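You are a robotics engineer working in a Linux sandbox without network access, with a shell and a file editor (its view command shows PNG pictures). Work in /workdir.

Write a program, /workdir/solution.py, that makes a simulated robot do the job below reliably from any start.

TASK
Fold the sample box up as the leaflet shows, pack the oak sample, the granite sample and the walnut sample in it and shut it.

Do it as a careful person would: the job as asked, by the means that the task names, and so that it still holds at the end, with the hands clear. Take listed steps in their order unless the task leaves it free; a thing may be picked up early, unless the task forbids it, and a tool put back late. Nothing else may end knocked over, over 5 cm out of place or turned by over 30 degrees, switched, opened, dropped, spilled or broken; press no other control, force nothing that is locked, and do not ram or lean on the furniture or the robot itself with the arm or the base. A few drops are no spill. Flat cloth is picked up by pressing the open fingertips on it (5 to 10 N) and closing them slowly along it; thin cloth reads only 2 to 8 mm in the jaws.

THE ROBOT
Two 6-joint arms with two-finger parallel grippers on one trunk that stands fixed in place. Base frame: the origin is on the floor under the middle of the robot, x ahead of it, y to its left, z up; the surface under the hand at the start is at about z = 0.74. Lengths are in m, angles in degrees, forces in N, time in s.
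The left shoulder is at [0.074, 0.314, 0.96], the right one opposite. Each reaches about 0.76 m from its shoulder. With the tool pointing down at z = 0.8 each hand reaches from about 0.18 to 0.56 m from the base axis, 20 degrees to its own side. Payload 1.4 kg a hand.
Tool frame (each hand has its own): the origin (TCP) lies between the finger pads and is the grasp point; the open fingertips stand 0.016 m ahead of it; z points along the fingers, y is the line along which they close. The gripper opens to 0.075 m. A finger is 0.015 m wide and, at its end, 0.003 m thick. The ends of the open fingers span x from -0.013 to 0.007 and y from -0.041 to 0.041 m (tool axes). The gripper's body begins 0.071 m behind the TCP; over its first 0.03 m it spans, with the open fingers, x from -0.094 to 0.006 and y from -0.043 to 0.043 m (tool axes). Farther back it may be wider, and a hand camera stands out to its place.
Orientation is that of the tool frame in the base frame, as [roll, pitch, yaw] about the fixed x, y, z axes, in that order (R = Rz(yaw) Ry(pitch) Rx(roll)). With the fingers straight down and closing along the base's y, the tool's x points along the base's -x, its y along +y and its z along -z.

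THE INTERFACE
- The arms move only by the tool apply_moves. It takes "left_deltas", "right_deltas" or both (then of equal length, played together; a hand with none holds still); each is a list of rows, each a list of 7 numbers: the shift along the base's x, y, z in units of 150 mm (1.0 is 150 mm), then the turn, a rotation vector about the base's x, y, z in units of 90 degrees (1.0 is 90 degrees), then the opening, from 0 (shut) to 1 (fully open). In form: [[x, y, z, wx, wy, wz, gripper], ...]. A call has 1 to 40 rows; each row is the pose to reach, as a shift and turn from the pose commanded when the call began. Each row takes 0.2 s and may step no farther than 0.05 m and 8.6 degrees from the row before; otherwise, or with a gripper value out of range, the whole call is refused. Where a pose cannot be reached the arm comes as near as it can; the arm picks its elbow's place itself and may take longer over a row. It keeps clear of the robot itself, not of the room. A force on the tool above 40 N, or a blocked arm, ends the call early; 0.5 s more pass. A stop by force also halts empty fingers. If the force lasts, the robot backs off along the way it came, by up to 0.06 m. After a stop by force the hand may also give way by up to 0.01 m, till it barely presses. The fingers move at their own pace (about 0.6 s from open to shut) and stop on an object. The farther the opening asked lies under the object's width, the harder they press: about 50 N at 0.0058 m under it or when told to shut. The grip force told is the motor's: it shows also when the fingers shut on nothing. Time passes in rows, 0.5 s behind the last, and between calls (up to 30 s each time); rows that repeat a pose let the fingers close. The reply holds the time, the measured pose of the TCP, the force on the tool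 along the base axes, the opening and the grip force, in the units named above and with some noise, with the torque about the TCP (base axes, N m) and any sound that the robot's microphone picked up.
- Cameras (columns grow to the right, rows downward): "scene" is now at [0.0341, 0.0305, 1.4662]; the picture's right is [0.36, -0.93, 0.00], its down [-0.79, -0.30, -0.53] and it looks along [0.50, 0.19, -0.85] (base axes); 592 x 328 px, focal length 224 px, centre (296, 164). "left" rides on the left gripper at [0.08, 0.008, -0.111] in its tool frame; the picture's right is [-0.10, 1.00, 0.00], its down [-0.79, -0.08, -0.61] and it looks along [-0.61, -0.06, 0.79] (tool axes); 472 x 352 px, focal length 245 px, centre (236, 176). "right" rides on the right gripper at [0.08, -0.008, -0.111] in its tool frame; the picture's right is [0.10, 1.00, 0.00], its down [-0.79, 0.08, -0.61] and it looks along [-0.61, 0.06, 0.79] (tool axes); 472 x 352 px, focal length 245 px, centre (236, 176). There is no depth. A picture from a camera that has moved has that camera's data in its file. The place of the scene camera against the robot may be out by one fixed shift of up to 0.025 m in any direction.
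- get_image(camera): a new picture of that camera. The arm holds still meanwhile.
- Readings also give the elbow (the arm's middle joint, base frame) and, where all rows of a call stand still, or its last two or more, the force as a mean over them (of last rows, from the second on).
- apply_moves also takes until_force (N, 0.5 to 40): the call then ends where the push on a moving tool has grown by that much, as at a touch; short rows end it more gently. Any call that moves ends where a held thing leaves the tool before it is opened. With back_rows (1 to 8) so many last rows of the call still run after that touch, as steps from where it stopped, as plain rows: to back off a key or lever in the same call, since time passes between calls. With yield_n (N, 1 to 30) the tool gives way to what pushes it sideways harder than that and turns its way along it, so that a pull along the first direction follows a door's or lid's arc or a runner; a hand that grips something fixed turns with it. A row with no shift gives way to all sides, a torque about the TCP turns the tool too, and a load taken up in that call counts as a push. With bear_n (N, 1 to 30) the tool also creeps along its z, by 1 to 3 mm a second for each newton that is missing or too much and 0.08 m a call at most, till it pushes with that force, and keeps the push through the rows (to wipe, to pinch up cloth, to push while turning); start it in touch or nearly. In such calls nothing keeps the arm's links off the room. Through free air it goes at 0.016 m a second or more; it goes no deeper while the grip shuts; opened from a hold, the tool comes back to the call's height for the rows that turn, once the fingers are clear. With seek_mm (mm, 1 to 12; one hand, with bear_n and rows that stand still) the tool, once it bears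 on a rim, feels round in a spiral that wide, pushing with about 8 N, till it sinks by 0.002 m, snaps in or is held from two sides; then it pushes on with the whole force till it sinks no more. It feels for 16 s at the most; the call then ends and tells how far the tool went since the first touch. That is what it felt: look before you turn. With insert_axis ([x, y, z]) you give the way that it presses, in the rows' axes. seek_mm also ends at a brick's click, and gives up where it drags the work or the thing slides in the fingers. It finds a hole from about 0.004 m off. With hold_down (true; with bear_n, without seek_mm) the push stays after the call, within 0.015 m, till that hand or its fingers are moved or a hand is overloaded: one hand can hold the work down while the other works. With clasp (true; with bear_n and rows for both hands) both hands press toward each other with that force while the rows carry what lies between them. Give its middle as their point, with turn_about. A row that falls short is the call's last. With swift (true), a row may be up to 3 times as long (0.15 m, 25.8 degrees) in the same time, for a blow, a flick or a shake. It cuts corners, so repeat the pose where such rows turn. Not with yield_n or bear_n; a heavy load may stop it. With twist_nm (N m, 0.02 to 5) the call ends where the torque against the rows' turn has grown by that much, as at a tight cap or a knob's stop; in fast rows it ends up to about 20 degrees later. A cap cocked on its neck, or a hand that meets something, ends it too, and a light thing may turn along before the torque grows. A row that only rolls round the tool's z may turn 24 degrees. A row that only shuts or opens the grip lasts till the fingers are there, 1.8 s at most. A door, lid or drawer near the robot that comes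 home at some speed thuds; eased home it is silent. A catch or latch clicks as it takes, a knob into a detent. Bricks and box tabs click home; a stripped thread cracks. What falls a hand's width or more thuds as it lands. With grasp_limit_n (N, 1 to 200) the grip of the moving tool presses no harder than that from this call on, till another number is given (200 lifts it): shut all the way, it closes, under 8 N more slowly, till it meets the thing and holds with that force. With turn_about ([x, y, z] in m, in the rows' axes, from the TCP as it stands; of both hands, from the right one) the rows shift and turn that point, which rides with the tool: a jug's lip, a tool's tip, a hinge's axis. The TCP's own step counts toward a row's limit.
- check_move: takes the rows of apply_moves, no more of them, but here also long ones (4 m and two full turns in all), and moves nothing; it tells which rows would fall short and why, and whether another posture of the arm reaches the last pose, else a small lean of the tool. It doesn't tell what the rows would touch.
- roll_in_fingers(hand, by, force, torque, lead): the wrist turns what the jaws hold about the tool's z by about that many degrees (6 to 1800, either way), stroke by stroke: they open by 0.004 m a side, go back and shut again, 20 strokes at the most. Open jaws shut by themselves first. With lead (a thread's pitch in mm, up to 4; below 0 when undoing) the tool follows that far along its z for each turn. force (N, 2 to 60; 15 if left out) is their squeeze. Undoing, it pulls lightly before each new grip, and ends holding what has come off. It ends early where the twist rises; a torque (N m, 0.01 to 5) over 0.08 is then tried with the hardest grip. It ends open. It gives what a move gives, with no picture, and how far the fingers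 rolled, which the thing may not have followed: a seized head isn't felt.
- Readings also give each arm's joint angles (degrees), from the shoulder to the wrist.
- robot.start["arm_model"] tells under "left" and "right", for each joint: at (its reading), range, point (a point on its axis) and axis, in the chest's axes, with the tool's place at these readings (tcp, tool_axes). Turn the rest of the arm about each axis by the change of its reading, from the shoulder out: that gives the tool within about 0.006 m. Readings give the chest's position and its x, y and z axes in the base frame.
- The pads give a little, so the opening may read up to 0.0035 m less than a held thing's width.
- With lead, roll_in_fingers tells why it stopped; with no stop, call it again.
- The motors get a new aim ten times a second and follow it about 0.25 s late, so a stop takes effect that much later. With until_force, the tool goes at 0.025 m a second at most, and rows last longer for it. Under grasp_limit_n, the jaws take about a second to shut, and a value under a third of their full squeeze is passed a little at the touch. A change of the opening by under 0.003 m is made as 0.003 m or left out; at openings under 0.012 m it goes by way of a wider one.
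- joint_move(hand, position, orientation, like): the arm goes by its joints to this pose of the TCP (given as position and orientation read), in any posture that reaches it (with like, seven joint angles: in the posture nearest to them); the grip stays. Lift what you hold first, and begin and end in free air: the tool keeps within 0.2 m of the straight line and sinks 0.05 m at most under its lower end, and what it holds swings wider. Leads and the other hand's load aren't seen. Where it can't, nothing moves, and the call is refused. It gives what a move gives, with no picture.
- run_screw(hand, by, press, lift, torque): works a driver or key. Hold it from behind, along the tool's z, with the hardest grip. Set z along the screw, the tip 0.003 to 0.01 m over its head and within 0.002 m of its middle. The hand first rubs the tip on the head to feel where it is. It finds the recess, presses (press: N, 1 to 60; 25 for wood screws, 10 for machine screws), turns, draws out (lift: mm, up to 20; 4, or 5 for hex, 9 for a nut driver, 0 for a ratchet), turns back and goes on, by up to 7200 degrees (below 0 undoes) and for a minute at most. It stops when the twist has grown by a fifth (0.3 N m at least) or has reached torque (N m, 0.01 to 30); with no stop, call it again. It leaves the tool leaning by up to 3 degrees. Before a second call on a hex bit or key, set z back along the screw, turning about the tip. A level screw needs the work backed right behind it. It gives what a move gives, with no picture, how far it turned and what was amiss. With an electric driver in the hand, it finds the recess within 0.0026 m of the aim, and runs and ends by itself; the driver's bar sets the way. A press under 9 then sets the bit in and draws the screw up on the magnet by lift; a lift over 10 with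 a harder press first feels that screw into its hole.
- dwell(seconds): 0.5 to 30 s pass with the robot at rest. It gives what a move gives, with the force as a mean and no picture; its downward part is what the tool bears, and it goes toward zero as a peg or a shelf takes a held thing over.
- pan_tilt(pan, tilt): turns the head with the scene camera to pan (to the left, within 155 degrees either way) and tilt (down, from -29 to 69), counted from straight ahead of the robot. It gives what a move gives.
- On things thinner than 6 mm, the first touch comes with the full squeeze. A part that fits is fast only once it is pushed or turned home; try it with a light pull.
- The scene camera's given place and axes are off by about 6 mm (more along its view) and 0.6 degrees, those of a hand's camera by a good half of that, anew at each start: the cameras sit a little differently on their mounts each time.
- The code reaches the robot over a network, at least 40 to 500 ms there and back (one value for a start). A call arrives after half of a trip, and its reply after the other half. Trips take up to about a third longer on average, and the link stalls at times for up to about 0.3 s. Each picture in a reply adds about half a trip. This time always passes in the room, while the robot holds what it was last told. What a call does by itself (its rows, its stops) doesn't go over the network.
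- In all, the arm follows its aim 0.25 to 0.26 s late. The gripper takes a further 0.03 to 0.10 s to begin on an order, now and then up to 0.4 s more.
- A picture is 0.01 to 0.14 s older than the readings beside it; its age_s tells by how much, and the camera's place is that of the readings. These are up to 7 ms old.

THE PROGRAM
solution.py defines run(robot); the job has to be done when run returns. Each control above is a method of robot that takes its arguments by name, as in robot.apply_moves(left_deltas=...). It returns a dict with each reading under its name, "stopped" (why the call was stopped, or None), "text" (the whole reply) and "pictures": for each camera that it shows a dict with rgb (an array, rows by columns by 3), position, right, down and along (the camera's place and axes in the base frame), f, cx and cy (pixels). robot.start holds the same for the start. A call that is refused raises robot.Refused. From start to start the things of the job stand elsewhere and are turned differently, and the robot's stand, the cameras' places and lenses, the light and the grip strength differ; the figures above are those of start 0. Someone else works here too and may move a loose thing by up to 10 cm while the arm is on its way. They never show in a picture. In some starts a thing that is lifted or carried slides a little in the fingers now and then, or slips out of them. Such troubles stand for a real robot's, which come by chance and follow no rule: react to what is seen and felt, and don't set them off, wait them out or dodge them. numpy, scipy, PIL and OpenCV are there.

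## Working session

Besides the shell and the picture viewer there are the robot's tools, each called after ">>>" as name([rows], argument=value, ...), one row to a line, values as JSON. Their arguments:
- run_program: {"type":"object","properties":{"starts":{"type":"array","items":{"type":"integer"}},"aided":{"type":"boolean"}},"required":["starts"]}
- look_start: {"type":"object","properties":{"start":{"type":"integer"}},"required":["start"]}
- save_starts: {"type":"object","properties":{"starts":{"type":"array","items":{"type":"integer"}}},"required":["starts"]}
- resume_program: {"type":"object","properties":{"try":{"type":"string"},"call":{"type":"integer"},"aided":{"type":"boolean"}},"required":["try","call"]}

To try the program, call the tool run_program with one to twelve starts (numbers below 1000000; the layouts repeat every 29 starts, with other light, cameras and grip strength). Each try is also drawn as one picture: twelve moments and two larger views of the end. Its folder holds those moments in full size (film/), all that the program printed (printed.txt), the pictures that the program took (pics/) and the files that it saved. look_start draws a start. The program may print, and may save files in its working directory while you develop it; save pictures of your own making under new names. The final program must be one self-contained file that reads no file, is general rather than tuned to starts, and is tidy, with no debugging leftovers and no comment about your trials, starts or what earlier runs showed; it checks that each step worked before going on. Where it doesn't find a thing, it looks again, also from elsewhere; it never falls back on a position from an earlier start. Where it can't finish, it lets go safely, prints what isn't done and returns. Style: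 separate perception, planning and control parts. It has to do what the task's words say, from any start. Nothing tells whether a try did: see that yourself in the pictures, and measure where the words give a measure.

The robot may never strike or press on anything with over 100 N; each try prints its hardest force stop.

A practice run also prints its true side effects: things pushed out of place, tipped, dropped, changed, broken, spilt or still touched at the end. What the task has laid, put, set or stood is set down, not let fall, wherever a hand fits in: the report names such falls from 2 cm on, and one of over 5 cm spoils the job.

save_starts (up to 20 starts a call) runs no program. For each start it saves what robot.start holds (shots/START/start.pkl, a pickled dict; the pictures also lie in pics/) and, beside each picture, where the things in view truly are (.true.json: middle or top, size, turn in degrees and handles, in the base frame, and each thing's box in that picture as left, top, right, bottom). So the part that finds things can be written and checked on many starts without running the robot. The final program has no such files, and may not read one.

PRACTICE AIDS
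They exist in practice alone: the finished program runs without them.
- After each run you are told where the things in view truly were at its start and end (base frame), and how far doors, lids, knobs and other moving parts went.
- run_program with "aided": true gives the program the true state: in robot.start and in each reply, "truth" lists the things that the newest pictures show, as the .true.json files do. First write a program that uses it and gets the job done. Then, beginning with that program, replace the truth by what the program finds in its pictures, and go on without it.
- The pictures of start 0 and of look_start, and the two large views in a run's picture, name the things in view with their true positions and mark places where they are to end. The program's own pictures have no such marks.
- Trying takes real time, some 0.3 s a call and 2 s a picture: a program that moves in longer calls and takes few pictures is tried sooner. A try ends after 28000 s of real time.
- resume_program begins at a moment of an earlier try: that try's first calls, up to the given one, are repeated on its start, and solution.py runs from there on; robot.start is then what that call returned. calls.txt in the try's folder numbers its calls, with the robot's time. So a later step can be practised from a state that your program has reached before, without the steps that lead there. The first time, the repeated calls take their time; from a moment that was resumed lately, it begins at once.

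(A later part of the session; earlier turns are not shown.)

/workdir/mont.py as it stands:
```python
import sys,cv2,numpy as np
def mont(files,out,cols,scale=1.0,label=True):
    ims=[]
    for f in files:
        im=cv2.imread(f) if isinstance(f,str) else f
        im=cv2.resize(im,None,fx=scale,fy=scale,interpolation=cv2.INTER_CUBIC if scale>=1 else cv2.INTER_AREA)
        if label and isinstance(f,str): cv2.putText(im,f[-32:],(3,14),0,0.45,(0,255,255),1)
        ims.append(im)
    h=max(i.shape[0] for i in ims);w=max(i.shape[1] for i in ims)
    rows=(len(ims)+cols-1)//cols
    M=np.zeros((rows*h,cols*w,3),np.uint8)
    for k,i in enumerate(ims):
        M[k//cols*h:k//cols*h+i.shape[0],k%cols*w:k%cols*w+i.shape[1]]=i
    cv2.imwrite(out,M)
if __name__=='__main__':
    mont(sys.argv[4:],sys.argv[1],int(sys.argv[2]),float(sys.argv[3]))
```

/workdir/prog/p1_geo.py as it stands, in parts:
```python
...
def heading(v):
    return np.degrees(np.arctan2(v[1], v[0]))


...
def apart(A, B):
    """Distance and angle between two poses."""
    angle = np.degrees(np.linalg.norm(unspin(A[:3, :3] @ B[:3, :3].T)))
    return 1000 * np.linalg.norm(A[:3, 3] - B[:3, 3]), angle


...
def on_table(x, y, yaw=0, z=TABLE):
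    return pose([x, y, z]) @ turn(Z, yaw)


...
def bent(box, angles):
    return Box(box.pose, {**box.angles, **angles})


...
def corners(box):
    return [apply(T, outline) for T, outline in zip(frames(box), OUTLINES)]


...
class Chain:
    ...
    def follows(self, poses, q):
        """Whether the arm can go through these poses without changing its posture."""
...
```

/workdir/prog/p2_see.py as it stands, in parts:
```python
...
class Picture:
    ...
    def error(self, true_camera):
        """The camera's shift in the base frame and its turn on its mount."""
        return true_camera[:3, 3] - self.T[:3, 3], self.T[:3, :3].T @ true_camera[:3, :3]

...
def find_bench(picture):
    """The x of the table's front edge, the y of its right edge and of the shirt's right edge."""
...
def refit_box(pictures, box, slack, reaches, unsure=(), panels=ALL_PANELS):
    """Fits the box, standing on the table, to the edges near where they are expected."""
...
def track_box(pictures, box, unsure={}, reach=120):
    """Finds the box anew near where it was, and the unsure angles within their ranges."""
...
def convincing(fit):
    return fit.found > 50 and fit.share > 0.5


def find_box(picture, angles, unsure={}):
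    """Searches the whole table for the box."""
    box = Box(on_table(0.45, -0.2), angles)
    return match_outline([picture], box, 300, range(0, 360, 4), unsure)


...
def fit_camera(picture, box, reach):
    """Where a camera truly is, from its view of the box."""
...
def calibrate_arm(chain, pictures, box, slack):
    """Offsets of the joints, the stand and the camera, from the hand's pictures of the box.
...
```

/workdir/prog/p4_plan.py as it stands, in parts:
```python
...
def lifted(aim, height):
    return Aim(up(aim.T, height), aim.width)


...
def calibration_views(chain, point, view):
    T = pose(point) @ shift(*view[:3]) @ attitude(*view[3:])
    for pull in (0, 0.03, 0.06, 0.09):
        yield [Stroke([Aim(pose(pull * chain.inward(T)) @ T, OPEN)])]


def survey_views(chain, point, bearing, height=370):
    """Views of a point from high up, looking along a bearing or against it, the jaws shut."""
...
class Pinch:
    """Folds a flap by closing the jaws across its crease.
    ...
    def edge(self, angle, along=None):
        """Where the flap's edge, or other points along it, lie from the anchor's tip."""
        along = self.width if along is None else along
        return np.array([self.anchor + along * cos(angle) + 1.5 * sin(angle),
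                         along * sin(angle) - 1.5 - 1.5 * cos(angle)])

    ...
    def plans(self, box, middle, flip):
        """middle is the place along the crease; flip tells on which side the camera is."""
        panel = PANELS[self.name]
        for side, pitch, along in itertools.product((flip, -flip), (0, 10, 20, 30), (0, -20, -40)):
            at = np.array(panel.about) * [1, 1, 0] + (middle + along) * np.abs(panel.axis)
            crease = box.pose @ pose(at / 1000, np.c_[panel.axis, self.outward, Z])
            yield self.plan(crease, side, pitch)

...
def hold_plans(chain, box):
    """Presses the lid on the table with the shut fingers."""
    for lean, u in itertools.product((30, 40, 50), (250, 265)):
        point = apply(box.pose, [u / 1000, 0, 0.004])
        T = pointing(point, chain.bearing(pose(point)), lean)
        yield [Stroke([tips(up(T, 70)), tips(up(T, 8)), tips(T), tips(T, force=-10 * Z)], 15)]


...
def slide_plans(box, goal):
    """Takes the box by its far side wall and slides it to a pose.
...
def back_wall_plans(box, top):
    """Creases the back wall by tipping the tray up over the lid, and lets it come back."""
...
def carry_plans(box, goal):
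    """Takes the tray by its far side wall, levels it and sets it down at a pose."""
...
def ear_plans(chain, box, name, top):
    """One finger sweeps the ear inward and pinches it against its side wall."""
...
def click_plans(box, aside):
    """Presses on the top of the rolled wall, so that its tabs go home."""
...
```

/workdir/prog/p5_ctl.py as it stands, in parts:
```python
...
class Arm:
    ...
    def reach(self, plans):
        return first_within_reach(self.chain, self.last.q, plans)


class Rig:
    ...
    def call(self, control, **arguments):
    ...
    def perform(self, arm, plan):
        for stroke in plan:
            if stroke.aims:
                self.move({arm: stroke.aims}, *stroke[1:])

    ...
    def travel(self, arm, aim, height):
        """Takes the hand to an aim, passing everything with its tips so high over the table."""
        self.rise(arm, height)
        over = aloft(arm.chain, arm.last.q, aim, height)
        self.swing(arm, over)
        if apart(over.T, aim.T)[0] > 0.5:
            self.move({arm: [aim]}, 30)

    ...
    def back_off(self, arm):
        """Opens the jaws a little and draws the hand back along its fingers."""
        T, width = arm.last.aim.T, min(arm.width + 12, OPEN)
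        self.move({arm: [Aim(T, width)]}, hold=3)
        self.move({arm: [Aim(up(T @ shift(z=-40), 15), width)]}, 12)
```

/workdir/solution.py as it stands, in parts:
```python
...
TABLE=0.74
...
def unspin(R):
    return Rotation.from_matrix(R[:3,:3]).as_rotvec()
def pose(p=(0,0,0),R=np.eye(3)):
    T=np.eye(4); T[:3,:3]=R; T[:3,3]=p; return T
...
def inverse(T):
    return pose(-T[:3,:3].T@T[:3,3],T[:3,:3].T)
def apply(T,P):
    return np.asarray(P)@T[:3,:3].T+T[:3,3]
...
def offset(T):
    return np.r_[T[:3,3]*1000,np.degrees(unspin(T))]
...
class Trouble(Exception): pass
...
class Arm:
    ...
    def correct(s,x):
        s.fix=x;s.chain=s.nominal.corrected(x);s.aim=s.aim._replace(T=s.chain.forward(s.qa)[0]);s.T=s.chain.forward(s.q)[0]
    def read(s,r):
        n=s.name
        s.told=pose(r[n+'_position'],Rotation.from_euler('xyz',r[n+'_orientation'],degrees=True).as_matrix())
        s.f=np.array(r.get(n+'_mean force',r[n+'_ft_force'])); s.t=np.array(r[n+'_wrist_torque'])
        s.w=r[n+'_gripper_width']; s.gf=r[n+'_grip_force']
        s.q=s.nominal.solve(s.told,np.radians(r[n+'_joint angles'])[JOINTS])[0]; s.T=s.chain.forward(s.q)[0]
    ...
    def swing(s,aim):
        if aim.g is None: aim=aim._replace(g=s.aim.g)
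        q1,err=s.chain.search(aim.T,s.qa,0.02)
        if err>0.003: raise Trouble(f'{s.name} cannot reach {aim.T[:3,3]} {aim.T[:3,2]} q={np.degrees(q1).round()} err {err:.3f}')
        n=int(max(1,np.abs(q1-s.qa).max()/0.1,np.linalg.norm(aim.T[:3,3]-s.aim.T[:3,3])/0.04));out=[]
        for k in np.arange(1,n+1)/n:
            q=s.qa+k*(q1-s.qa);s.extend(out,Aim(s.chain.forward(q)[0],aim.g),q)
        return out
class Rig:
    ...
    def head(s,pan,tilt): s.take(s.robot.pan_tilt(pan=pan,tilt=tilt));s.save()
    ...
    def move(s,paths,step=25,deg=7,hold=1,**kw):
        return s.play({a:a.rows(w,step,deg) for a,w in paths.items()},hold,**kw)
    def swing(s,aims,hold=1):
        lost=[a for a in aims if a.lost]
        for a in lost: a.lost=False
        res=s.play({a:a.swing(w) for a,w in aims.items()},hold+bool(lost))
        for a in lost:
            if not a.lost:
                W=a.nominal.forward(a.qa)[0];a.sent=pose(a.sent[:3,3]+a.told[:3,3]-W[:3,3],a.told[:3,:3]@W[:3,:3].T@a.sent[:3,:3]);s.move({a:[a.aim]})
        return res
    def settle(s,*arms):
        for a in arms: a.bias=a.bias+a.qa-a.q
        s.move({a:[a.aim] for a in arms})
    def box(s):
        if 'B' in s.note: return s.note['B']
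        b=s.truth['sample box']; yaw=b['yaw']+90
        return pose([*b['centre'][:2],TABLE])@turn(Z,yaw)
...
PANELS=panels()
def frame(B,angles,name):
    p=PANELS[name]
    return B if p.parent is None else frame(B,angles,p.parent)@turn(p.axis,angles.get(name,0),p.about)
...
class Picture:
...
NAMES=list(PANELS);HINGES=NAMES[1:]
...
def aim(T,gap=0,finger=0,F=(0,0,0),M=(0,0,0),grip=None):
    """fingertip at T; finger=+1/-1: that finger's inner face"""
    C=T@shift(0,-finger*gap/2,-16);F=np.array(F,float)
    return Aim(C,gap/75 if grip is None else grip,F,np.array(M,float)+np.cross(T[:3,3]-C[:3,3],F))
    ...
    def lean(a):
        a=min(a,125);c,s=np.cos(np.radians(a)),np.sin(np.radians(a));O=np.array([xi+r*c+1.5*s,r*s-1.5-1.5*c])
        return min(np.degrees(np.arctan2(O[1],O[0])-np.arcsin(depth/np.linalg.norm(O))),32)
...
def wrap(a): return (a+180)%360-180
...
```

```bash
cd /workdir; cat > prog/p6_job.py <<'E'
# ---------------------------------------------------------------------------------------------
# The job. Each step begins with what is known of the box, and looks at what it has done.
# ---------------------------------------------------------------------------------------------

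ROLLED = {'front': 90, 'top': 90, 'inner': 90, ('side', 1): 91, ('side', -1): 91,
          ('front ear', 1): 90, ('front ear', -1): 90}


def sprung_back(top):
    """The angle at which a crease comes to rest after it has been bent to top."""
    return top * ramp(top, [90, 120, 160], [0.45, 0.52, 0.56])


class Job:
    def __init__(self, rig):
        self.rig, self.left, self.right = rig, rig.left, rig.right
        self.box, self.bench, self.holding = Box(None, {}), None, False

    def steps(self):
        return [('finding the blank', self.get_ready),
                ('folding up the far side', self.fold_far_side),
                ('folding up the near side', self.fold_near_side),
                ('folding in the front ears', lambda: self.fold_ears('front ear')),
                ('rolling over the front wall', self.roll_front_wall),
                ('locking the front wall', self.lock_front_wall),
                ('folding in the back ears', lambda: self.fold_ears('back ear')),
                ('folding up the back wall', self.fold_back_wall),
                ('folding the wings and the tuck flap', self.fold_lid_flaps),
                ('setting the box out for packing', self.set_out)]

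    # --- keeping track of the box ---

    def angle(self, name):
        return self.box.angles.get(name, 0)

    def headroom(self):
        """How high over the table the fingertips pass everything."""
        if self.box.pose is None:
            return 150
        return max(100, 45 + 1000 * (np.concatenate(corners(self.box))[:, 2].max() - TABLE))

    def park(self, *arms):
        for arm in arms:
            self.rig.park(arm, self.headroom())

    def search(self, unsure={}):
        """Looks all over the table for the box, with the head."""
        self.let_go()
        self.park(*self.rig.arms)
        for pan, tilt in HEAD_VIEWS:
            self.rig.call('pan_tilt', pan=pan, tilt=tilt)
            picture = self.rig.picture()
            fit = track_box([picture], find_box(picture, self.box.angles, unsure), unsure, 12)
            if convincing(fit) and (self.bench or find_bench(picture)):
                self.box = fit.box
                return picture
        raise Trouble('the box is nowhere to be seen')

    def view(self, arm, point, bearing):
        plan = arm.reach(survey_views(arm.chain, point, bearing))
        self.rig.travel(arm, plan[0].aims[0], self.headroom())
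        return self.rig.picture(arm)

    def look(self, unsure={}, u=0, other=None):
        """Looks at the box, about the point u of its middle line, and measures the unsure angles.

        other is a second guess: changed angles and their unsure ranges.
        """
        for _ in range(2):
            point, yaw = apply(self.box.pose, [u / 1000, 0, 0]), heading(self.box.pose[:, 0])
            pictures = [self.view(self.right, point, yaw + by) for by in (90, 0)]
            fits = [track_box(pictures, bent(self.box, angles), ranges)
                    for angles, ranges in [({}, unsure)] + [other] * bool(other)]
            fit = max(fits, key=lambda f: f.found * f.share)
            if convincing(fit):
                self.box = fit.box
                return
            self.search(unsure)
        raise Trouble('the box does not look as it should')

    def approach(self, arm, planner):
        """Brings the hand to the start of a plan, and makes sure that the box is still there."""
        sure = False
        for _ in range(4):
            self.rig.travel(arm, arm.reach(planner(self.box))[0].aims[0], self.headroom())
            self.rig.settle(arm)
            fit = refit_box([self.rig.picture(arm)], self.box, 2, (6, 4, 3, 2))
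            if fit.share > 0.4 and apart(fit.box.pose, self.box.pose)[0] < 6:
                return arm.reach(planner(Box(fit.box.pose, self.box.angles)))
            if sure:
                return arm.reach(planner(self.box))
            before = self.box.pose
            if arm is self.left:
                self.park(arm)
            self.look()
            sure = apart(before, self.box.pose)[0] < 6
        raise Trouble('the box keeps moving')

    def work(self, planner):
        """Carries out a plan with the right hand, and tells whether it went to its end."""
        plan = self.approach(self.right, planner)
        try:
            self.rig.perform(self.right, plan)
        except Halted:
            self.rig.back_off(self.right)
            return False
        return True

    # --- getting ready ---

    def calibrate(self, arm, point, slack):
        pictures = []
        for view in CALIBRATION_VIEWS[arm.name]:
            for plan in calibration_views(arm.chain, point, view):
                if arm.chain.follows([plan[0].aims[0].T], arm.last.q):
                    self.rig.swing(arm, plan[0].aims[0])
                    pictures.append(self.rig.picture(arm))
                    break
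        self.park(arm)
        return calibrate_arm(arm.nominal, pictures, self.box, slack)

    def get_ready(self):
        """Finds the blank and the bench, and calibrates the right arm and the head on the blank."""
        self.search()
        before = self.box.pose
        result = self.calibrate(self.right, before[:3, 3], 20)
        picture = self.search()
        if result is None or apart(before, self.box.pose)[0] > 8:
            raise Trouble('the right hand sees the blank unclearly')
        offsets, self.box = result
        self.right.correct(offsets)
        self.rig.head_error = picture.error(fit_camera(picture, self.box, 40).cameras[0])
        picture.correct(self.rig.head_error)
        self.bench = find_bench(picture)
        if self.bench is None:
            raise Trouble('the edges of the table are not seen')

    def calibrate_left(self):
        self.park(self.right)
        result = self.calibrate(self.left, apply(self.box.pose, [0.13, 0, 0]), 0.7)
        before = self.box.pose
        self.look()
        if result is None or apart(before, self.box.pose)[0] > 5:
            raise Trouble('the left hand sees the box unclearly')
        self.left.correct(result[0])

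    # --- placing and holding the box ---

    def place_for_folding(self):
        """The lid is to point left, and the inner wall to overhang the table's right edge."""
        goal = on_table(max(0.39, self.bench.front + 0.11),
                        min(self.bench.right + 0.145, self.bench.shirt - 0.33), 90)
        for _ in range(4):
            distance, angle = apart(self.box.pose, goal)
            if distance < 22 and angle < 7:
                return
            self.let_go()
            if self.work(lambda box: slide_plans(box, goal)):
                self.box = Box(goal, self.box.angles)
            self.look()
        raise Trouble('the box does not slide to its place')

    def hold_lid(self):
        if self.left.mount is None:
            self.calibrate_left()
        if not self.holding:
            plan = self.approach(self.left, lambda box: hold_plans(self.left.chain, box))
            self.holding = True
            self.rig.perform(self.left, plan)

    def let_go(self):
        if self.holding:
            self.holding = False
            self.rig.move({self.left: [lifted(self.left.last.aim, h) for h in (0, 30)]}, 15)
            self.park(self.left)

    # --- folding ---

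    def fold_flap(self, name, top, enough, middle, flip, u):
        """Overbends a flap, pass by pass, till it stays up far enough.

        middle is the place along its crease, flip the camera's side and u where to look.
        """
        for _ in range(9):
            if self.angle(name) >= enough:
                return
            pinch = Pinch(name, self.angle(name), top)
            self.work(lambda box: pinch.plans(box, middle, flip))
            unsure = {name: (pinch.start - 10, max(pinch.start, sprung_back(pinch.top)) + 25)}
            if pinch.top > 90:
                unsure.update({ear: (-45, 10) for ear in NAMES if PANELS[ear].parent == name})
            self.look(unsure, u)
            if pinch.top > min(top, 140) - 1 and self.angle(name) > sprung_back(pinch.top) - 14:
                top = min(pinch.top + (enough + 3.5 - self.angle(name)) / 0.6, 174)
        raise Trouble('a flap does not stay up')

    def fold_far_side(self):
        self.fold_flap(('side', -1), 152, 86.5, 0, -1, 0)

    def fold_near_side(self):
        self.place_for_folding()
        self.fold_flap(('side', 1), 152, 86.5, 0, 1, 0)

    def fold_ears(self, kind):
        self.place_for_folding()
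        self.hold_lid()
        for name in (kind, 1), (kind, -1):
            for top in (158, 162, 166, 170):
                start = self.angle(name)
                if start < 76:
                    self.work(lambda box: ear_plans(self.right.chain, box, name, top))
                    self.look({name: (start - 10, 115), ('side', name[1]): (75, 100)},
                              40 if kind == 'back ear' else -40)
            if self.angle(name) < 76:
                raise Trouble('an ear does not stay in')

    def roll_front_wall(self):
        self.place_for_folding()
        self.hold_lid()
        self.rig.sounds = ''
        self.work(roll_plans)
        self.box = bent(self.box, ROLLED)
        self.look()

    def lock_front_wall(self):
        self.hold_lid()
        for aside in (0, 0, 40, -40):
            if 'click' not in self.rig.sounds:
                self.work(seat_plans)
            if 'click' not in self.rig.sounds:
                self.work(lambda box: click_plans(box, aside))
        self.look()
        if 'click' not in self.rig.sounds:
            raise Trouble('the tabs do not click home')

    def fold_back_wall(self):
        """Leaves the lid flat on the table, with the tray tipped up on the creased back wall."""
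        self.let_go()
        for top in (92, 92, 96):
            if self.angle('floor') > 28:
                return
            self.work(lambda box: back_wall_plans(box, top))
            self.box = bent(self.box, {'floor': 40, 'back': 0})
            self.look({'floor': (0, 60)}, 110, ({'floor': 0, 'back': 40}, {'back': (0, 60)}))
        if self.angle('floor') <= 28:
            raise Trouble('the back wall does not stay up')

    def fold_lid_flaps(self):
        for s in (1, -1):
            self.fold_flap(('wing', s), 166, 90, 208, s, 200)
        self.fold_flap('tuck', 120, 55, 30, 1, 240)

    def set_out(self):
        """Sets the tray on its floor where both hands reach it."""
        goal = on_table(max(0.35, self.bench.front + 0.07), min(self.bench.shirt - 0.12, -0.16), 90)
        for _ in range(4):
            distance, angle = apart(self.box.pose, goal)
            if distance < 22 and angle < 8 and self.angle('floor') < 4:
                return
            opening = self.angle('floor') + self.angle('back')
            if self.work(lambda box: carry_plans(box, goal)):
                self.box = Box(goal, self.box.angles)
            self.box = bent(self.box, {'floor': 0, 'back': opening})
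            self.look({'back': (20, 60)}, 40, ({'floor': opening, 'back': 0}, {'floor': (20, 60)}))
        raise Trouble('the box does not stand where it should')

    # --- trouble ---

    def withdraw(self):
        """Lets go of everything and takes the hands away."""
        self.let_go()
        self.park(*self.rig.arms)

    def attempt(self, step):
        """Does a step. After trouble it clears the view, looks anew and tries again."""
        for left in (2, 1, 0):
            try:
                return step()
            except Trouble:
                if not left:
                    raise
                self.withdraw()
                if self.bench:
                    self.look()


def run(robot):
    job = Job(Rig(robot))
    steps = job.steps()
    try:
        while steps:
            job.attempt(steps[0][1])
            del steps[0]
    except Trouble as trouble:
        print(f'Stopped because {trouble}. Not done: ' + ', '.join(what for what, _ in steps) + '.')
    try:
        job.withdraw()
    except Trouble as trouble:
        print(f'The hands are not parked, because {trouble}.')
E
cat > dbg.py <<'E'


# ===== practice layer (not part of the final program) =====
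import pickle, sys, types, time, traceback
np.set_printoptions(precision=1, suppress=True, linewidth=200)
TRUE={'front':'front wall','top':'wall top','inner':'inner wall','back':'back wall','lid':'lid','tuck':'lid flap',**{(k,s):f"{'left' if s>0 else 'right'} {n}" for s in (1,-1) for k,n in (('side','side'),('front ear','front ear'),('back ear','back ear'),('wing','lid wing'))}}
SHORT={k:(k[:2].upper() if isinstance(k,str) else ''.join(w[0] for w in k[0].split()).upper()+'+-'[k[1]<0]) for k in NAMES}
D=dict(n=0,truth={},step=0,gauge=np.zeros(2),shown={});FILM=[];STATES={};JOB=[None];LOG=open('log.txt','w');T0=time.time()
def say(*a,loud=False):
    print(f"[{D['n']}]",*a,file=LOG,flush=True)
    if loud: print(f"[{D['n']}]",*a)
def wrapped(owner,name):
    def deco(f):
        old=owner[name] if isinstance(owner,dict) else getattr(owner,name)
        g=lambda *a,**k:f(old,*a,**k)
        if isinstance(owner,dict): owner[name]=g
        else: setattr(owner,name,g)
    return deco
class Saver(pickle.Pickler):
    def persistent_id(s,o):
        if o is JOB[0].rig.robot: return 'robot'
        if isinstance(o,type) and globals().get(o.__name__) is o and o.__module__ in (__name__,'collections'): return o.__name__
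def checkpoint():
    import io
    b=io.BytesIO();Saver(b).dump(JOB[0]);STATES[D['n']]=(b.getvalue(),copy.deepcopy(D))
def flush():
    pickle.dump(STATES,open('states.pkl','wb'));pickle.dump(FILM,open('film.pkl','wb'))
@wrapped(Rig,'call')
def _(old,s,control,**k):
    D['n']+=1
    try: r=old(s,control,**k)
    except Halted as e: say('REFUSED',e,loud=True);raise
    ex=[l for l in r['text'].split('\n') if l and not l.startswith(('left_','right_','chest','head pan','clock','stops so far','left joints','right joints'))]
    if ex and control=='apply_moves': say('says:',' | '.join(ex)[:260],loud=bool(r['stopped']) or 'heard' in r['text'] or 'reach' in r['text'])
    if r.get('truth') and control=='get_image': D['truth'].update({t['name']:t for t in r['truth']})
    if control=='get_image': FILM.append(dict(n=D['n'],cam=k['camera'],raw=r['pictures'][k['camera']],truth=r.get('truth')))
    return r
@wrapped(Rig,'picture')
def _(old,s,arm=None):
    p=old(s,arm);b=JOB[0].box
    FILM[-1].update(T=p.T.copy(),grey=p.grey,hands=[(a.T,a.width/1000,a.joints) for a in s.arms],box=(b.pose,dict(b.angles)),q=getattr(p,'q',None),mount=getattr(p,'mount',None),gauge=D['gauge'],step=D['step'])
    return p
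def place(arm):
    B=JOB[0].box.pose
    if B is None: return ''
    return f"{arm.name[0]} tip {np.round(apply(inverse(B)@arm.T,[0,0,.016])*1000).astype(int)} err {np.round(B[:3,:3].T@(arm.T-arm.last.aim.T)[:3,3]*1000).astype(int)} {np.degrees(B[:3,:3].T@unspin(arm.T[:3,:3]@arm.last.aim.T[:3,:3].T)).round().astype(int)} F {np.round(B[:3,:3].T@arm.load[:3]).astype(int)} w{arm.width:.0f}/{arm.last.aim.width:.0f}"
def truths():
    out=''
    for k,n in TRUE.items():
        t=D['truth'].get('sample box '+n)
        if t and abs(t['now']-D['shown'].get(k,0))>1.4: D['shown'][k]=t['now'];out+=f" {SHORT[k]}={t['now']:.0f}"
    return out
PEEK=[]
@wrapped(Rig,'perform')
def _(old,s,arm,plan):
    for st in plan:
        old(s,arm,[st])
        if st.aims:
            if D['step'] in PEEK: s.picture()
            say('   ',place(arm),truths() if D['step'] in PEEK else '')
def versus(box):
    t=D['truth'].get('sample box');out=f"at {box.pose[0,3]:.3f} {box.pose[1,3]:.3f} {heading(box.pose[:,0]):.0f}"
    if t:
        c=apply(frame(box,'floor'),[0,0,.0015])
        out+=f" off {(c[:2]-t['centre'][:2]-D['gauge'])*1000} {wrap(2*(heading(box.pose[:,0])-t['yaw']-90))/2:.1f} t{t['tilt']}"
    for k,n in TRUE.items():
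        e=box.angles.get(k,0)+(box.angles.get('floor',0) if k=='back' else 0);t=D['truth'].get('sample box '+n)
        if t and (abs(t['now']-e)>4 or abs(t['now']-D['shown'].get(k,0))>2): D['shown'][k]=t['now'];out+=f" {SHORT[k]} {e:.0f}/{t['now']:.0f}"
        elif not t and abs(e-D['shown'].get(k,0))>2: D['shown'][k]=e;out+=f" {SHORT[k]} {e:.0f}"
    return out
@wrapped(globals(),'track_box')
def _(old,pictures,box,unsure={},reach=120):
    t=time.time();f=old(pictures,box,unsure,reach);FILM[-1].setdefault('tracks',[]).append(dict(count=len(pictures),box=tuple(box),unsure=unsure,reach=reach,got=tuple(f.box)))
    say(f'  track {f.found} {f.share:.2f} {time.time()-t:.1f}s');return f
@wrapped(globals(),'refit_box')
def _(old,pictures,box,slack,*a,**k):
    f=old(pictures,box,slack,*a,**k)
    if slack==2: say(f'  hover {f.found} {f.share:.2f} {offset(inverse(box.pose)@f.box.pose)[[0,1,5]]}')
    return f
@wrapped(globals(),'calibrate_arm')
def _(old,*a):
    r=old(*a);say('calibration',len(a[1]),r and r[0],loud=r is None);return r
@wrapped(Job,'look')
def _(old,s,*a,**k):
    old(s,*a,**k);say('look',versus(s.box));checkpoint()
@wrapped(Job,'search')
def _(old,s,*a,**k):
    r=old(s,*a,**k);say('search',versus(s.box),loud=D['step']>0);return r
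@wrapped(Pinch,'__init__')
def _(old,s,*a):
    old(s,*a);say(f'pinch {s.name} {s.start:.0f}->{s.top:.0f} anchor {s.anchor:.0f}')
@wrapped(Job,'get_ready')
def _(old,s):
    old(s);t=D['truth'].get('sample box')
    if t: D['gauge']=s.box.pose[:2,3]-t['centre'][:2]
    say('bench',np.round(np.array(s.bench)*1000),'gauge',D['gauge']*1000,'head',s.rig.head_error[0]*1000)
def noted(step):
    def f():
        try: return step()
        except Trouble as e:
            say('TROUBLE',e,[f'{x.name}:{x.lineno}' for x in traceback.extract_tb(e.__traceback__) if x.name not in ('_','<lambda>','f')][:6],loud=True);raise
    return f
STOP=99;EXTRA=None
def run(robot):
    if robot.start['clock']>0:
        import io
        n,states=pickle.load(open('/workdir/resume.pkl','rb'));STATES.update({k:v for k,v in states.items() if k<=n});blob,d=states[n];D.update(d)
        class Loader(pickle.Unpickler):
            def persistent_load(s,i): return robot if i=='robot' else globals()[i]
        job=JOB[0]=Loader(io.BytesIO(blob)).load()
    else: job=JOB[0]=Job(Rig(robot))
    steps=job.steps();marks=[]
    try:
        while D['step']<min(len(steps),STOP):
            checkpoint();say('STEP',D['step'],steps[D['step']][0],f'{time.time()-T0:.0f}s');marks.append(f"{D['step']}@{D['n']}")
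            job.attempt(noted(steps[D['step']][1]));D['step']+=1
        checkpoint()
        if EXTRA: EXTRA(job)
        job.withdraw();say('DONE',loud=True)
    except Trouble as e: say('GAVE UP in',D['step'],e,loud=True)
    finally: flush();print(' '.join(marks),f'{time.time()-T0:.0f}s')
E
cat > mk.sh <<'E'
#!/bin/bash
# mk.sh [final | python lines appended after the practice layer]
cd /workdir
if [ "$1" = final ]; then cat prog/p*.py > solution.py; else cat prog/p*.py dbg.py > solution.py; for l in "$@"; do if [ -f "$l" ]; then cat "$l"; else echo "$l"; fi >> solution.py; done; fi
python3 -m py_compile solution.py
E
cat > rs.sh <<'E'
#!/bin/bash
cd /workdir; python3 - <<P
import pickle,glob
m=pickle.load(open(glob.glob('runs/$1*/states.pkl')[0],'rb'));assert $2 in m,sorted(m);pickle.dump(($2,m),open('resume.pkl','wb'))
P
E
./mk.sh STOP=3; python3 - <<'P'
exec(open('/workdir/v/off.py').read())
for name in (('side',1),('wing',1),'tuck'):
    for a in (0,12,16,20,25,32,40,60,82):
        p=Pinch(name,a,160);print(name,a,round(p.anchor),p.top,[round(p.lean(x)) for x in np.linspace(a,p.top,6)],[round(p.gap(x)) for x in np.linspace(a,p.top,6)])
P
```

```text
('side', 1) 0 21 50 [0, 5, 12, 19, 26, 32] [70, 70, 69, 67, 66, 63]
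('side', 1) 12 22 61 [0, 7, 13, 20, 27, 32] [70, 69, 68, 66, 64, 61]
('side', 1) 16 23 66 [0, 7, 13, 20, 27, 32] [70, 69, 68, 65, 63, 59]
('side', 1) 20 24 72 [0, 7, 14, 21, 27, 32] [71, 69, 67, 65, 61, 57]
('side', 1) 25 26 147 [0, 15, 31, 32, 32, 32] [71, 66, 57, 41, 22, 14]
('side', 1) 32 28 150 [0, 14, 27, 32, 32, 32] [71, 65, 56, 40, 23, 15]
('side', 1) 40 32 155 [0, 12, 23, 32, 32, 32] [71, 63, 53, 39, 24, 15]
('side', 1) 60 45 160 [0, 6, 17, 29, 32, 32] [71, 60, 51, 40, 30, 18]
('side', 1) 82 54 160 [7, 16, 25, 32, 32, 32] [67, 60, 51, 42, 33, 22]
('wing', 1) 0 30 50 [0, 3, 9, 15, 21, 27] [70, 70, 69, 67, 65, 63]
('wing', 1) 12 31 73 [0, 7, 14, 21, 28, 32] [70, 69, 67, 64, 60, 56]
('wing', 1) 16 31 160 [0, 16, 32, 32, 32, 32] [70, 65, 56, 40, 23, 12]
('wing', 1) 20 32 160 [0, 15, 30, 32, 32, 32] [71, 65, 55, 40, 24, 12]
('wing', 1) 25 33 160 [0, 14, 27, 32, 32, 32] [71, 65, 55, 39, 25, 13]
('wing', 1) 32 36 160 [0, 12, 23, 32, 32, 32] [71, 64, 53, 40, 26, 14]
('wing', 1) 40 39 160 [0, 10, 19, 24, 32, 32] [71, 63, 52, 38, 27, 15]
('wing', 1) 60 45 160 [0, 6, 17, 29, 32, 32] [67, 57, 49, 39, 30, 18]
('wing', 1) 82 45 160 [7, 16, 25, 32, 32, 32] [57, 50, 43, 35, 28, 18]
tuck 0 30 50 [0, 3, 9, 15, 21, 27] [70, 70, 69, 67, 65, 63]
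tuck 12 30 72 [0, 7, 14, 20, 27, 32] [70, 69, 67, 64, 61, 56]
tuck 16 31 160 [0, 16, 32, 32, 32, 32] [70, 65, 56, 40, 23, 12]
tuck 20 32 160 [0, 15, 30, 32, 32, 32] [71, 65, 55, 40, 24, 12]
tuck 25 33 160 [0, 14, 27, 32, 32, 32] [71, 65, 55, 39, 24, 13]
tuck 32 36 160 [0, 12, 23, 32, 32, 32] [71, 64, 53, 39, 26, 14]
tuck 40 39 160 [0, 10, 19, 24, 32, 32] [71, 63, 52, 38, 27, 15]
tuck 60 46 160 [0, 6, 17, 29, 32, 32] [67, 58, 49, 40, 30, 18]
tuck 82 46 160 [7, 16, 25, 32, 32, 32] [57, 51, 43, 35, 28, 18]
```

>>> run_program(starts=[2,5,17,0], aided=true)

```text
start 2: the program ran to its end; ended at 748 s after 392 calls; force stops 5, the hardest at 40 N; side effects: none; picture: runs/066_start2/film.png
truly, at the start (base frame, m): sample box middle [0.454, -0.297, 0.741], turned -126.0 degrees; oak sample middle [0.657, 0.135, 0.758], turned -178.0 degrees; sample box inside top [0.456, -0.298, 0.743], turned -126.0 degrees; granite sample middle [0.661, 0.029, 0.758], turned -178.0 degrees; walnut sample middle [0.665, -0.077, 0.758], turned -178.0 degrees; orange work t-shirt middle [0.437, 0.073, 0.751], its own corners (two of the hem, then the upper outer ends) [[0.392, 0.23, 0.749], [0.484, 0.23, 0.75], [0.537, 0.128, 0.75], [0.336, 0.128, 0.75]], the middle of its top edge [0.437, 0.256, 0.742], 28% lying open; sample box inner wall middle [0.328, -0.204, 0.741], turned to -0.0 degrees (shut 90.0, open 0.0); sample box wall top middle [0.35, -0.22, 0.741], turned to -0.0 degrees (shut 90.0, open 0.0); sample box front wall middle [0.373, -0.236, 0.741], turned to -0.0 degrees (shut 90.0, open 0.0); sample box right front ear middle [0.297, -0.337, 0.741], turned to -0.0 degrees (shut 90.0, open 0.0); sample box left front ear middle [0.447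, -0.134, 0.741], turned to -0.0 degrees (shut 90.0, open 0.0); sample box right side middle [0.379, -0.398, 0.741], turned to 0.0 degrees (shut 90.0, open 0.0); sample box left side middle [0.529, -0.195, 0.741], turned to 0.0 degrees (shut 90.0, open 0.0); sample box back wall middle [0.536, -0.357, 0.741], turned to -0.0 degrees (shut 90.0, open 0.0); sample box right back ear middle [0.461, -0.458, 0.741], turned to 0.0 degrees (shut 90.0, open 0.0); sample box left back ear middle [0.61, -0.255, 0.741], turned to 0.0 degrees (shut 90.0, open 0.0)
truly, at the end (base frame, m): sample box middle [0.459, -0.289, 0.742], turned -126.0 degrees; oak sample middle [0.657, 0.135, 0.758], turned -178.0 degrees; sample box inside top [0.46, -0.29, 0.743], turned -126.0 degrees; granite sample middle [0.661, 0.029, 0.758], turned -178.0 degrees; walnut sample middle [0.665, -0.077, 0.758], turned -178.0 degrees; sample box front wall middle [0.376, -0.23, 0.742], turned to 0.0 degrees (shut 90.0, open 0.0); sample box wall top middle [0.354, -0.214, 0.742], turned to -0.0 degrees (shut 90.0, open 0.0); sample box inner wall middle [0.332, -0.198, 0.742], turned to -0.0 degrees (shut 90.0, open 0.0); sample box right front ear middle [0.302, -0.332, 0.742], turned to 1.2 degrees (shut 90.0, open 0.0); sample box right side middle [0.385, -0.392, 0.742], turned to 0.0 degrees (shut 90.0, open 0.0); sample box left front ear middle [0.449, -0.127, 0.742], turned to 0.0 degrees (shut 90.0, open 0.0); sample box left side middle [0.532, -0.187, 0.742], turned to 0.0 degrees (shut 90.0, open 0.0); sample box back wall middle [0.541, -0.348, 0.742], turned to 0.0 degrees (shut 90.0, open 0.0); sample box right back ear middle [0.467, -0.45, 0.742], turned to 1.2 degrees (shut 90.0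, open 0.0); sample box left back ear middle [0.614, -0.245, 0.742], turned to 0.0 degrees (shut 90.0, open 0.0); orange work t-shirt middle [0.437, 0.073, 0.751], its own corners (two of the hem, then the upper outer ends) [[0.392, 0.23, 0.749], [0.484, 0.23, 0.75], [0.537, 0.128, 0.75], [0.336, 0.128, 0.75]], the middle of its top edge [0.437, 0.256, 0.742], 28% lying open
truly, parts that move: sample box inner wall turns from 90 (shut) to 0 (open) degrees: -0 at the start, -0 to -0 on the way, -0 at the end; sample box wall top turns from 90 (shut) to 0 (open) degrees: -0 at the start, -0 to -0 on the way, -0 at the end; sample box front wall turns from 90 (shut) to 0 (open) degrees: -0 at the start, -0 to -0 on the way, 0 at the end; sample box right front ear turns from 90 (shut) to 0 (open) degrees: -0 at the start, -0 to 1.3 on the way, 1.2 at the end; sample box left front ear turns from 90 (shut) to 0 (open) degrees: -0 at the start, -0 to -0 on the way, 0 at the end; sample box right side turns from 90 (shut) to 0 (open) degrees: 0 at the start, 0 to 0.7 on the way, 0 at the end; sample box left side turns from 90 (shut) to 0 (open) degrees: 0 at the start, 0 to 0 on the way, 0 at the end; sample box back wall turns from 90 (shut) to 0 (open) degrees: -0 at the start, -0 to -0 on the way, 0 at the end
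[58] says: stopped in row 8 (right hand): the force on the tool passed its limit at 40 N (the readings are from after the stop); the commanded pose is now the measured one
[97] says: stopped in row 8 (right hand): the force on the tool passed its limit at 40 N (the readings are from after the stop); the commanded pose is now the measured one
[112] says: stopped in row 3 (right hand): the force on the tool passed its limit at 40 N (the readings are from after the stop); the commanded pose is now the measured one
[146] TROUBLE a flap does not stay up ['fold_far_side:1397', 'fold_flap:1394']
[182] says: stopped in row 8 (right hand): the force on the tool passed its limit at 40 N (the readings are from after the stop); the commanded pose is now the measured one
[268] TROUBLE a flap does not stay up ['fold_far_side:1397', 'fold_flap:1394']
[319] says: stopped in row 3 (right hand): the force on the tool passed its limit at 40 N (the readings are from after the stop); the commanded pose is now the measured one
[392] TROUBLE a flap does not stay up ['fold_far_side:1397', 'fold_flap:1394']
[392] GAVE UP in 1 a flap does not stay up
0@0 1@27 966s

start 5: the program ran to its end; ended at 1114 s after 509 calls; force stops 1, the hardest at 40 N; side effects: none; picture: runs/066_start5/film.png
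truly, at the start (base frame, m): sample box middle [0.338, -0.361, 0.741], turned -80.0 degrees; oak sample middle [0.529, 0.084, 0.758], turned 179.0 degrees; sample box inside top [0.34, -0.361, 0.743], turned -80.0 degrees; granite sample middle [0.528, -0.022, 0.758], turned 179.0 degrees; walnut sample middle [0.527, -0.128, 0.758], turned 179.0 degrees; sample box right side middle [0.36, -0.486, 0.741], turned to 0.0 degrees (shut 90.0, open 0.0); sample box front wall middle [0.239, -0.379, 0.741], turned to -0.0 degrees (shut 90.0, open 0.0); sample box back wall middle [0.438, -0.344, 0.741], turned to -0.0 degrees (shut 90.0, open 0.0); sample box wall top middle [0.211, -0.383, 0.741], turned to -0.0 degrees (shut 90.0, open 0.0); sample box right back ear middle [0.459, -0.468, 0.741], turned to 0.0 degrees (shut 90.0, open 0.0); sample box right front ear middle [0.259, -0.503, 0.741], turned to -0.0 degrees (shut 90.0, open 0.0); sample box inner wall middle [0.184, -0.388, 0.741], turned to -0.0 degrees (shut 90.0, open 0.0); sample box left side middle [0.317, -0.237, 0.741], turned to 0.0 degrees (shut 90.0, open 0.0); sample box left back ear middle [0.416, -0.22, 0.741], turned to 0.0 degrees (shut 90.0, open 0.0); sample box left front ear middle [0.216, -0.255, 0.741], turned to -0.0 degrees (shut 90.0, open 0.0); sample box lid middle [0.533, -0.328, 0.741], turned to 0.0 degrees (shut 90.0, open 0.0)
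truly, at the end (base frame, m): sample box middle [0.408, -0.48, 0.742], turned -1.0 degrees; oak sample middle [0.529, 0.086, 0.758], turned 180.0 degrees; sample box inside top [0.408, -0.478, 0.743], turned -1.0 degrees; granite sample middle [0.528, -0.02, 0.758], turned 180.0 degrees; walnut sample middle [0.528, -0.127, 0.758], turned 180.0 degrees; sample box right back ear middle [0.517, -0.381, 0.766], turned to -9.2 degrees (shut 90.0, open 0.0); sample box back wall middle [0.409, -0.379, 0.742], turned to 0.0 degrees (shut 90.0, open 0.0); sample box right side middle [0.511, -0.481, 0.766], turned to 85.1 degrees (shut 90.0, open 0.0); sample box lid middle [0.41, -0.283, 0.742], turned to -0.0 degrees (shut 90.0, open 0.0); sample box left back ear middle [0.283, -0.377, 0.742], turned to 1.3 degrees (shut 90.0, open 0.0); sample box left side middle [0.281, -0.478, 0.742], turned to 0.1 degrees (shut 90.0, open 0.0); sample box right lid wing middle [0.526, -0.281, 0.742], turned to 0.0 degrees (shut 90.0, open 0.0); sample box left lid wing middle [0.295, -0.278, 0.742], turned to 0.0 degrees (shut 90.0, open 0.0); sample box front wall middle [0.406, -0.581, 0.742], turned to 0.0 degrees (shut 90.0, open 0.0); sample box right front ear middle [0.514, -0.584, 0.766], turned to -9.0 degrees (shut 90.0, open 0.0); sample box lid flap middle [0.412, -0.191, 0.742], turned to 0.0 degrees (shut 90.0, open 0.0)
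truly, parts that move: sample box right side turns from 90 (shut) to 0 (open) degrees: 0 at the start, 0 to 147.1 on the way, 85.1 at the end; sample box front wall turns from 90 (shut) to 0 (open) degrees: -0 at the start, -0 to 0.2 on the way, 0 at the end; sample box back wall turns from 90 (shut) to 0 (open) degrees: -0 at the start, -0 to 0.1 on the way, 0 at the end; sample box wall top turns from 90 (shut) to 0 (open) degrees: -0 at the start, -0 to -0 on the way, -0 at the end; sample box right back ear turns from 90 (shut) to 0 (open) degrees: 0 at the start, -26.1 to 0 on the way, -9.2 at the end; sample box right front ear turns from 90 (shut) to 0 (open) degrees: -0 at the start, -25.8 to -0 on the way, -9 at the end; sample box inner wall turns from 90 (shut) to 0 (open) degrees: -0 at the start, -0 to -0 on the way, -0 at the end; sample box left side turns from 90 (shut) to 0 (open) degrees: 0 at the start, 0 to 1.1 on the way, 0.1 at the end
[179] says: stopped in row 2 (right hand): the force on the tool passed its limit at 40 N (the readings are from after the stop); the commanded pose is now the measured one
[265] TROUBLE a flap does not stay up ['fold_near_side:1401', 'fold_flap:1394']
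[387] TROUBLE a flap does not stay up ['fold_near_side:1401', 'fold_flap:1394']
[509] TROUBLE a flap does not stay up ['fold_near_side:1401', 'fold_flap:1394']
[509] GAVE UP in 2 a flap does not stay up
0@0 1@27 2@132 1495s

start 17: the program ran to its end; ended at 779 s after 388 calls; force stops 2, the hardest at 40 N; side effects: none; picture: runs/066_start17/film.png
truly, at the start (base frame, m): sample box middle [0.45, -0.129, 0.741], turned -120.0 degrees; oak sample middle [0.626, 0.289, 0.758], turned 178.0 degrees; sample box inside top [0.452, -0.13, 0.743], turned -120.0 degrees; granite sample middle [0.622, 0.183, 0.758], turned 178.0 degrees; walnut sample middle [0.619, 0.077, 0.758], turned 178.0 degrees; sample box wall top middle [0.339, -0.064, 0.741], turned to -0.0 degrees (shut 90.0, open 0.0); sample box front wall middle [0.363, -0.078, 0.741], turned to -0.0 degrees (shut 90.0, open 0.0); sample box inner wall middle [0.315, -0.05, 0.741], turned to -0.0 degrees (shut 90.0, open 0.0); sample box right front ear middle [0.298, -0.186, 0.741], turned to -0.0 degrees (shut 90.0, open 0.0); sample box right side middle [0.387, -0.238, 0.741], turned to 0.0 degrees (shut 90.0, open 0.0); sample box left front ear middle [0.426, 0.031, 0.741], turned to -0.0 degrees (shut 90.0, open 0.0); orange work t-shirt middle [0.437, 0.223, 0.751], its own corners (two of the hem, then the upper outer ends) [[0.391, 0.38, 0.749], [0.483, 0.38, 0.75], [0.537, 0.278, 0.75], [0.336, 0.278, 0.75]], the middle of its top edge [0.437, 0.406, 0.742], 28% lying open; sample box left side middle [0.514, -0.02, 0.741], turned to 0.0 degrees (shut 90.0, open 0.0); sample box back wall middle [0.538, -0.18, 0.741], turned to -0.0 degrees (shut 90.0, open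 0.0); sample box right back ear middle [0.474, -0.289, 0.741], turned to 0.0 degrees (shut 90.0, open 0.0); sample box left back ear middle [0.601, -0.071, 0.741], turned to 0.0 degrees (shut 90.0, open 0.0)
truly, at the end (base frame, m): sample box middle [0.452, -0.131, 0.742], turned -119.0 degrees; oak sample middle [0.626, 0.289, 0.758], turned 178.0 degrees; sample box inside top [0.454, -0.131, 0.743], turned -119.0 degrees; granite sample middle [0.622, 0.183, 0.758], turned 178.0 degrees; walnut sample middle [0.619, 0.077, 0.758], turned 178.0 degrees; sample box front wall middle [0.364, -0.082, 0.742], turned to 0.0 degrees (shut 90.0, open 0.0); sample box wall top middle [0.339, -0.068, 0.742], turned to -0.0 degrees (shut 90.0, open 0.0); sample box inner wall middle [0.315, -0.055, 0.742], turned to -0.0 degrees (shut 90.0, open 0.0); sample box left front ear middle [0.424, 0.029, 0.742], turned to 0.0 degrees (shut 90.0, open 0.0); sample box left side middle [0.513, -0.02, 0.742], turned to 0.1 degrees (shut 90.0, open 0.0); sample box right front ear middle [0.302, -0.191, 0.742], turned to 1.1 degrees (shut 90.0, open 0.0); sample box right side middle [0.391, -0.241, 0.742], turned to 0.0 degrees (shut 90.0, open 0.0); sample box back wall middle [0.541, -0.18, 0.742], turned to 0.0 degrees (shut 90.0, open 0.0); orange work t-shirt middle [0.437, 0.223, 0.751], its own corners (two of the hem, then the upper outer ends) [[0.391, 0.38, 0.749], [0.483, 0.38, 0.75], [0.537, 0.278, 0.75], [0.336, 0.278, 0.75]], the middle of its top edge [0.437, 0.406, 0.742], 28% lying open; sample box left back ear middle [0.601, -0.069, 0.742], turned to 0.1 degrees (shut 90.0, open 0.0); sample box right back ear middle [0.48, -0.29, 0.742], turned to 1.1 degrees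 (shut 90.0, open 0.0)
truly, parts that move: sample box wall top turns from 90 (shut) to 0 (open) degrees: -0 at the start, -0 to -0 on the way, -0 at the end; sample box front wall turns from 90 (shut) to 0 (open) degrees: -0 at the start, -0 to 0.1 on the way, 0 at the end; sample box inner wall turns from 90 (shut) to 0 (open) degrees: -0 at the start, -0 to -0 on the way, -0 at the end; sample box right front ear turns from 90 (shut) to 0 (open) degrees: -0 at the start, -0 to 1.3 on the way, 1.1 at the end; sample box right side turns from 90 (shut) to 0 (open) degrees: 0 at the start, 0 to 0.8 on the way, 0 at the end; sample box left front ear turns from 90 (shut) to 0 (open) degrees: -0 at the start, -0 to -0 on the way, 0 at the end; sample box left side turns from 90 (shut) to 0 (open) degrees: 0 at the start, 0 to 0.1 on the way, 0.1 at the end; sample box back wall turns from 90 (shut) to 0 (open) degrees: -0 at the start, -0 to -0 on the way, 0 at the end
[144] TROUBLE a flap does not stay up ['fold_far_side:1397', 'fold_flap:1394']
[154] says: stopped in row 8 (right hand): the force on the tool passed its limit at 40 N (the readings are from after the stop); the commanded pose is now the measured one
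[193] says: stopped in row 8 (right hand): the force on the tool passed its limit at 40 N (the readings are from after the stop); the commanded pose is now the measured one
[266] TROUBLE a flap does not stay up ['fold_far_side:1397', 'fold_flap:1394']
[388] TROUBLE a flap does not stay up ['fold_far_side:1397', 'fold_flap:1394']
[388] GAVE UP in 1 a flap does not stay up
0@0 1@27 1540s

start 0: the program ran to its end; ended at 1124 s after 536 calls; force stops 1, the hardest at 40 N; side effects: work tee on the floor; work tee was pushed out of place; picture: runs/066_start0/film.png
truly, at the start (base frame, m): sample box middle [0.408, -0.082, 0.742], turned -97.0 degrees; oak sample middle [0.595, 0.387, 0.76], turned 175.0 degrees; sample box inside top [0.409, -0.083, 0.744], turned -97.0 degrees; granite sample middle [0.586, 0.281, 0.76], turned 175.0 degrees; walnut sample middle [0.577, 0.175, 0.759], turned 175.0 degrees; sample box wall top middle [0.28, -0.066, 0.742], turned to -0.0 degrees (shut 90.0, open 0.0); sample box inner wall middle [0.252, -0.062, 0.743], turned to -0.0 degrees (shut 90.0, open 0.0); sample box front wall middle [0.307, -0.069, 0.742], turned to -0.0 degrees (shut 90.0, open 0.0); sample box left front ear middle [0.322, 0.056, 0.744], turned to 1.6 degrees (shut 90.0, open 0.0); sample box right front ear middle [0.29, -0.194, 0.742], turned to -0.0 degrees (shut 90.0, open 0.0); sample box left side middle [0.424, 0.043, 0.743], turned to 0.1 degrees (shut 90.0, open 0.0); sample box right side middle [0.391, -0.207, 0.742], turned to 0.0 degrees (shut 90.0, open 0.0); sample box back wall middle [0.508, -0.095, 0.742], turned to 0.0 degrees (shut 90.0, open 0.0); sample box left back ear middle [0.524, 0.03, 0.743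], turned to -0.0 degrees (shut 90.0, open 0.0); orange work t-shirt middle [0.387, 0.223, 0.751], its own corners (two of the hem, then the upper outer ends) [[0.342, 0.38, 0.749], [0.434, 0.38, 0.75], [0.487, 0.278, 0.75], [0.286, 0.278, 0.75]], the middle of its top edge [0.387, 0.406, 0.742], 28% lying open; sample box right back ear middle [0.491, -0.22, 0.742], turned to 0.0 degrees (shut 90.0, open 0.0)
truly, at the end (base frame, m): sample box middle [0.388, -0.263, 0.742], turned -2.0 degrees; oak sample middle [0.595, 0.387, 0.76], turned 175.0 degrees; sample box inside top [0.388, -0.262, 0.743], turned -2.0 degrees; granite sample middle [0.586, 0.281, 0.76], turned 175.0 degrees; walnut sample middle [0.577, 0.175, 0.759], turned 175.0 degrees; sample box front wall middle [0.384, -0.365, 0.742], turned to 0.1 degrees (shut 90.0, open 0.0); sample box right front ear middle [0.492, -0.37, 0.766], turned to -7.6 degrees (shut 90.0, open 0.0); sample box wall top middle [0.383, -0.392, 0.742], turned to -0.0 degrees (shut 90.0, open 0.0); sample box inner wall middle [0.382, -0.42, 0.742], turned to 0.0 degrees (shut 90.0, open 0.0); sample box right side middle [0.492, -0.267, 0.766], turned to 85.1 degrees (shut 90.0, open 0.0); sample box left front ear middle [0.259, -0.361, 0.742], turned to 1.1 degrees (shut 90.0, open 0.0); sample box left side middle [0.262, -0.258, 0.742], turned to 0.0 degrees (shut 90.0, open 0.0); sample box right back ear middle [0.499, -0.167, 0.766], turned to -7.7 degrees (shut 90.0, open 0.0); sample box back wall middle [0.392, -0.162, 0.742], turned to 0.0 degrees (shut 90.0, open 0.0); sample box left back ear middle [0.266, -0.158, 0.742], turned to 1.1 degrees (shut 90.0, open 0.0); sample box lid middle [0.396, -0.066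, 0.742], turned to -0.0 degrees (shut 90.0, open 0.0)
truly, parts that move: sample box wall top turns from 90 (shut) to 0 (open) degrees: -0 at the start, -0.1 to -0 on the way, -0 at the end; sample box inner wall turns from 90 (shut) to 0 (open) degrees: -0 at the start, -0 to -0 on the way, 0 at the end; sample box front wall turns from 90 (shut) to 0 (open) degrees: -0 at the start, -0.1 to 1 on the way, 0.1 at the end; sample box left front ear turns from 90 (shut) to 0 (open) degrees: 1.6 at the start, 0.9 to 2.4 on the way, 1.1 at the end; sample box right front ear turns from 90 (shut) to 0 (open) degrees: -0 at the start, -25.2 to -0 on the way, -7.6 at the end; sample box left side turns from 90 (shut) to 0 (open) degrees: 0.1 at the start, -0 to 1.9 on the way, 0 at the end; sample box right side turns from 90 (shut) to 0 (open) degrees: 0 at the start, 0 to 145.6 on the way, 85.1 at the end; sample box back wall turns from 90 (shut) to 0 (open) degrees: 0 at the start, -1 to 0.1 on the way, 0 at the end
[141] TROUBLE a flap does not stay up ['fold_far_side:1397', 'fold_flap:1394']
[284] says: stopped in row 5 (right hand): the force on the tool passed its limit at 40 N (the readings are from after the stop); the commanded pose is now the measured one
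[292] TROUBLE a flap does not stay up ['fold_near_side:1401', 'fold_flap:1394']
[414] TROUBLE a flap does not stay up ['fold_near_side:1401', 'fold_flap:1394']
[536] TROUBLE a flap does not stay up ['fold_near_side:1401', 'fold_flap:1394']
[536] GAVE UP in 2 a flap does not stay up
0@0 1@23 2@159 14448s
```

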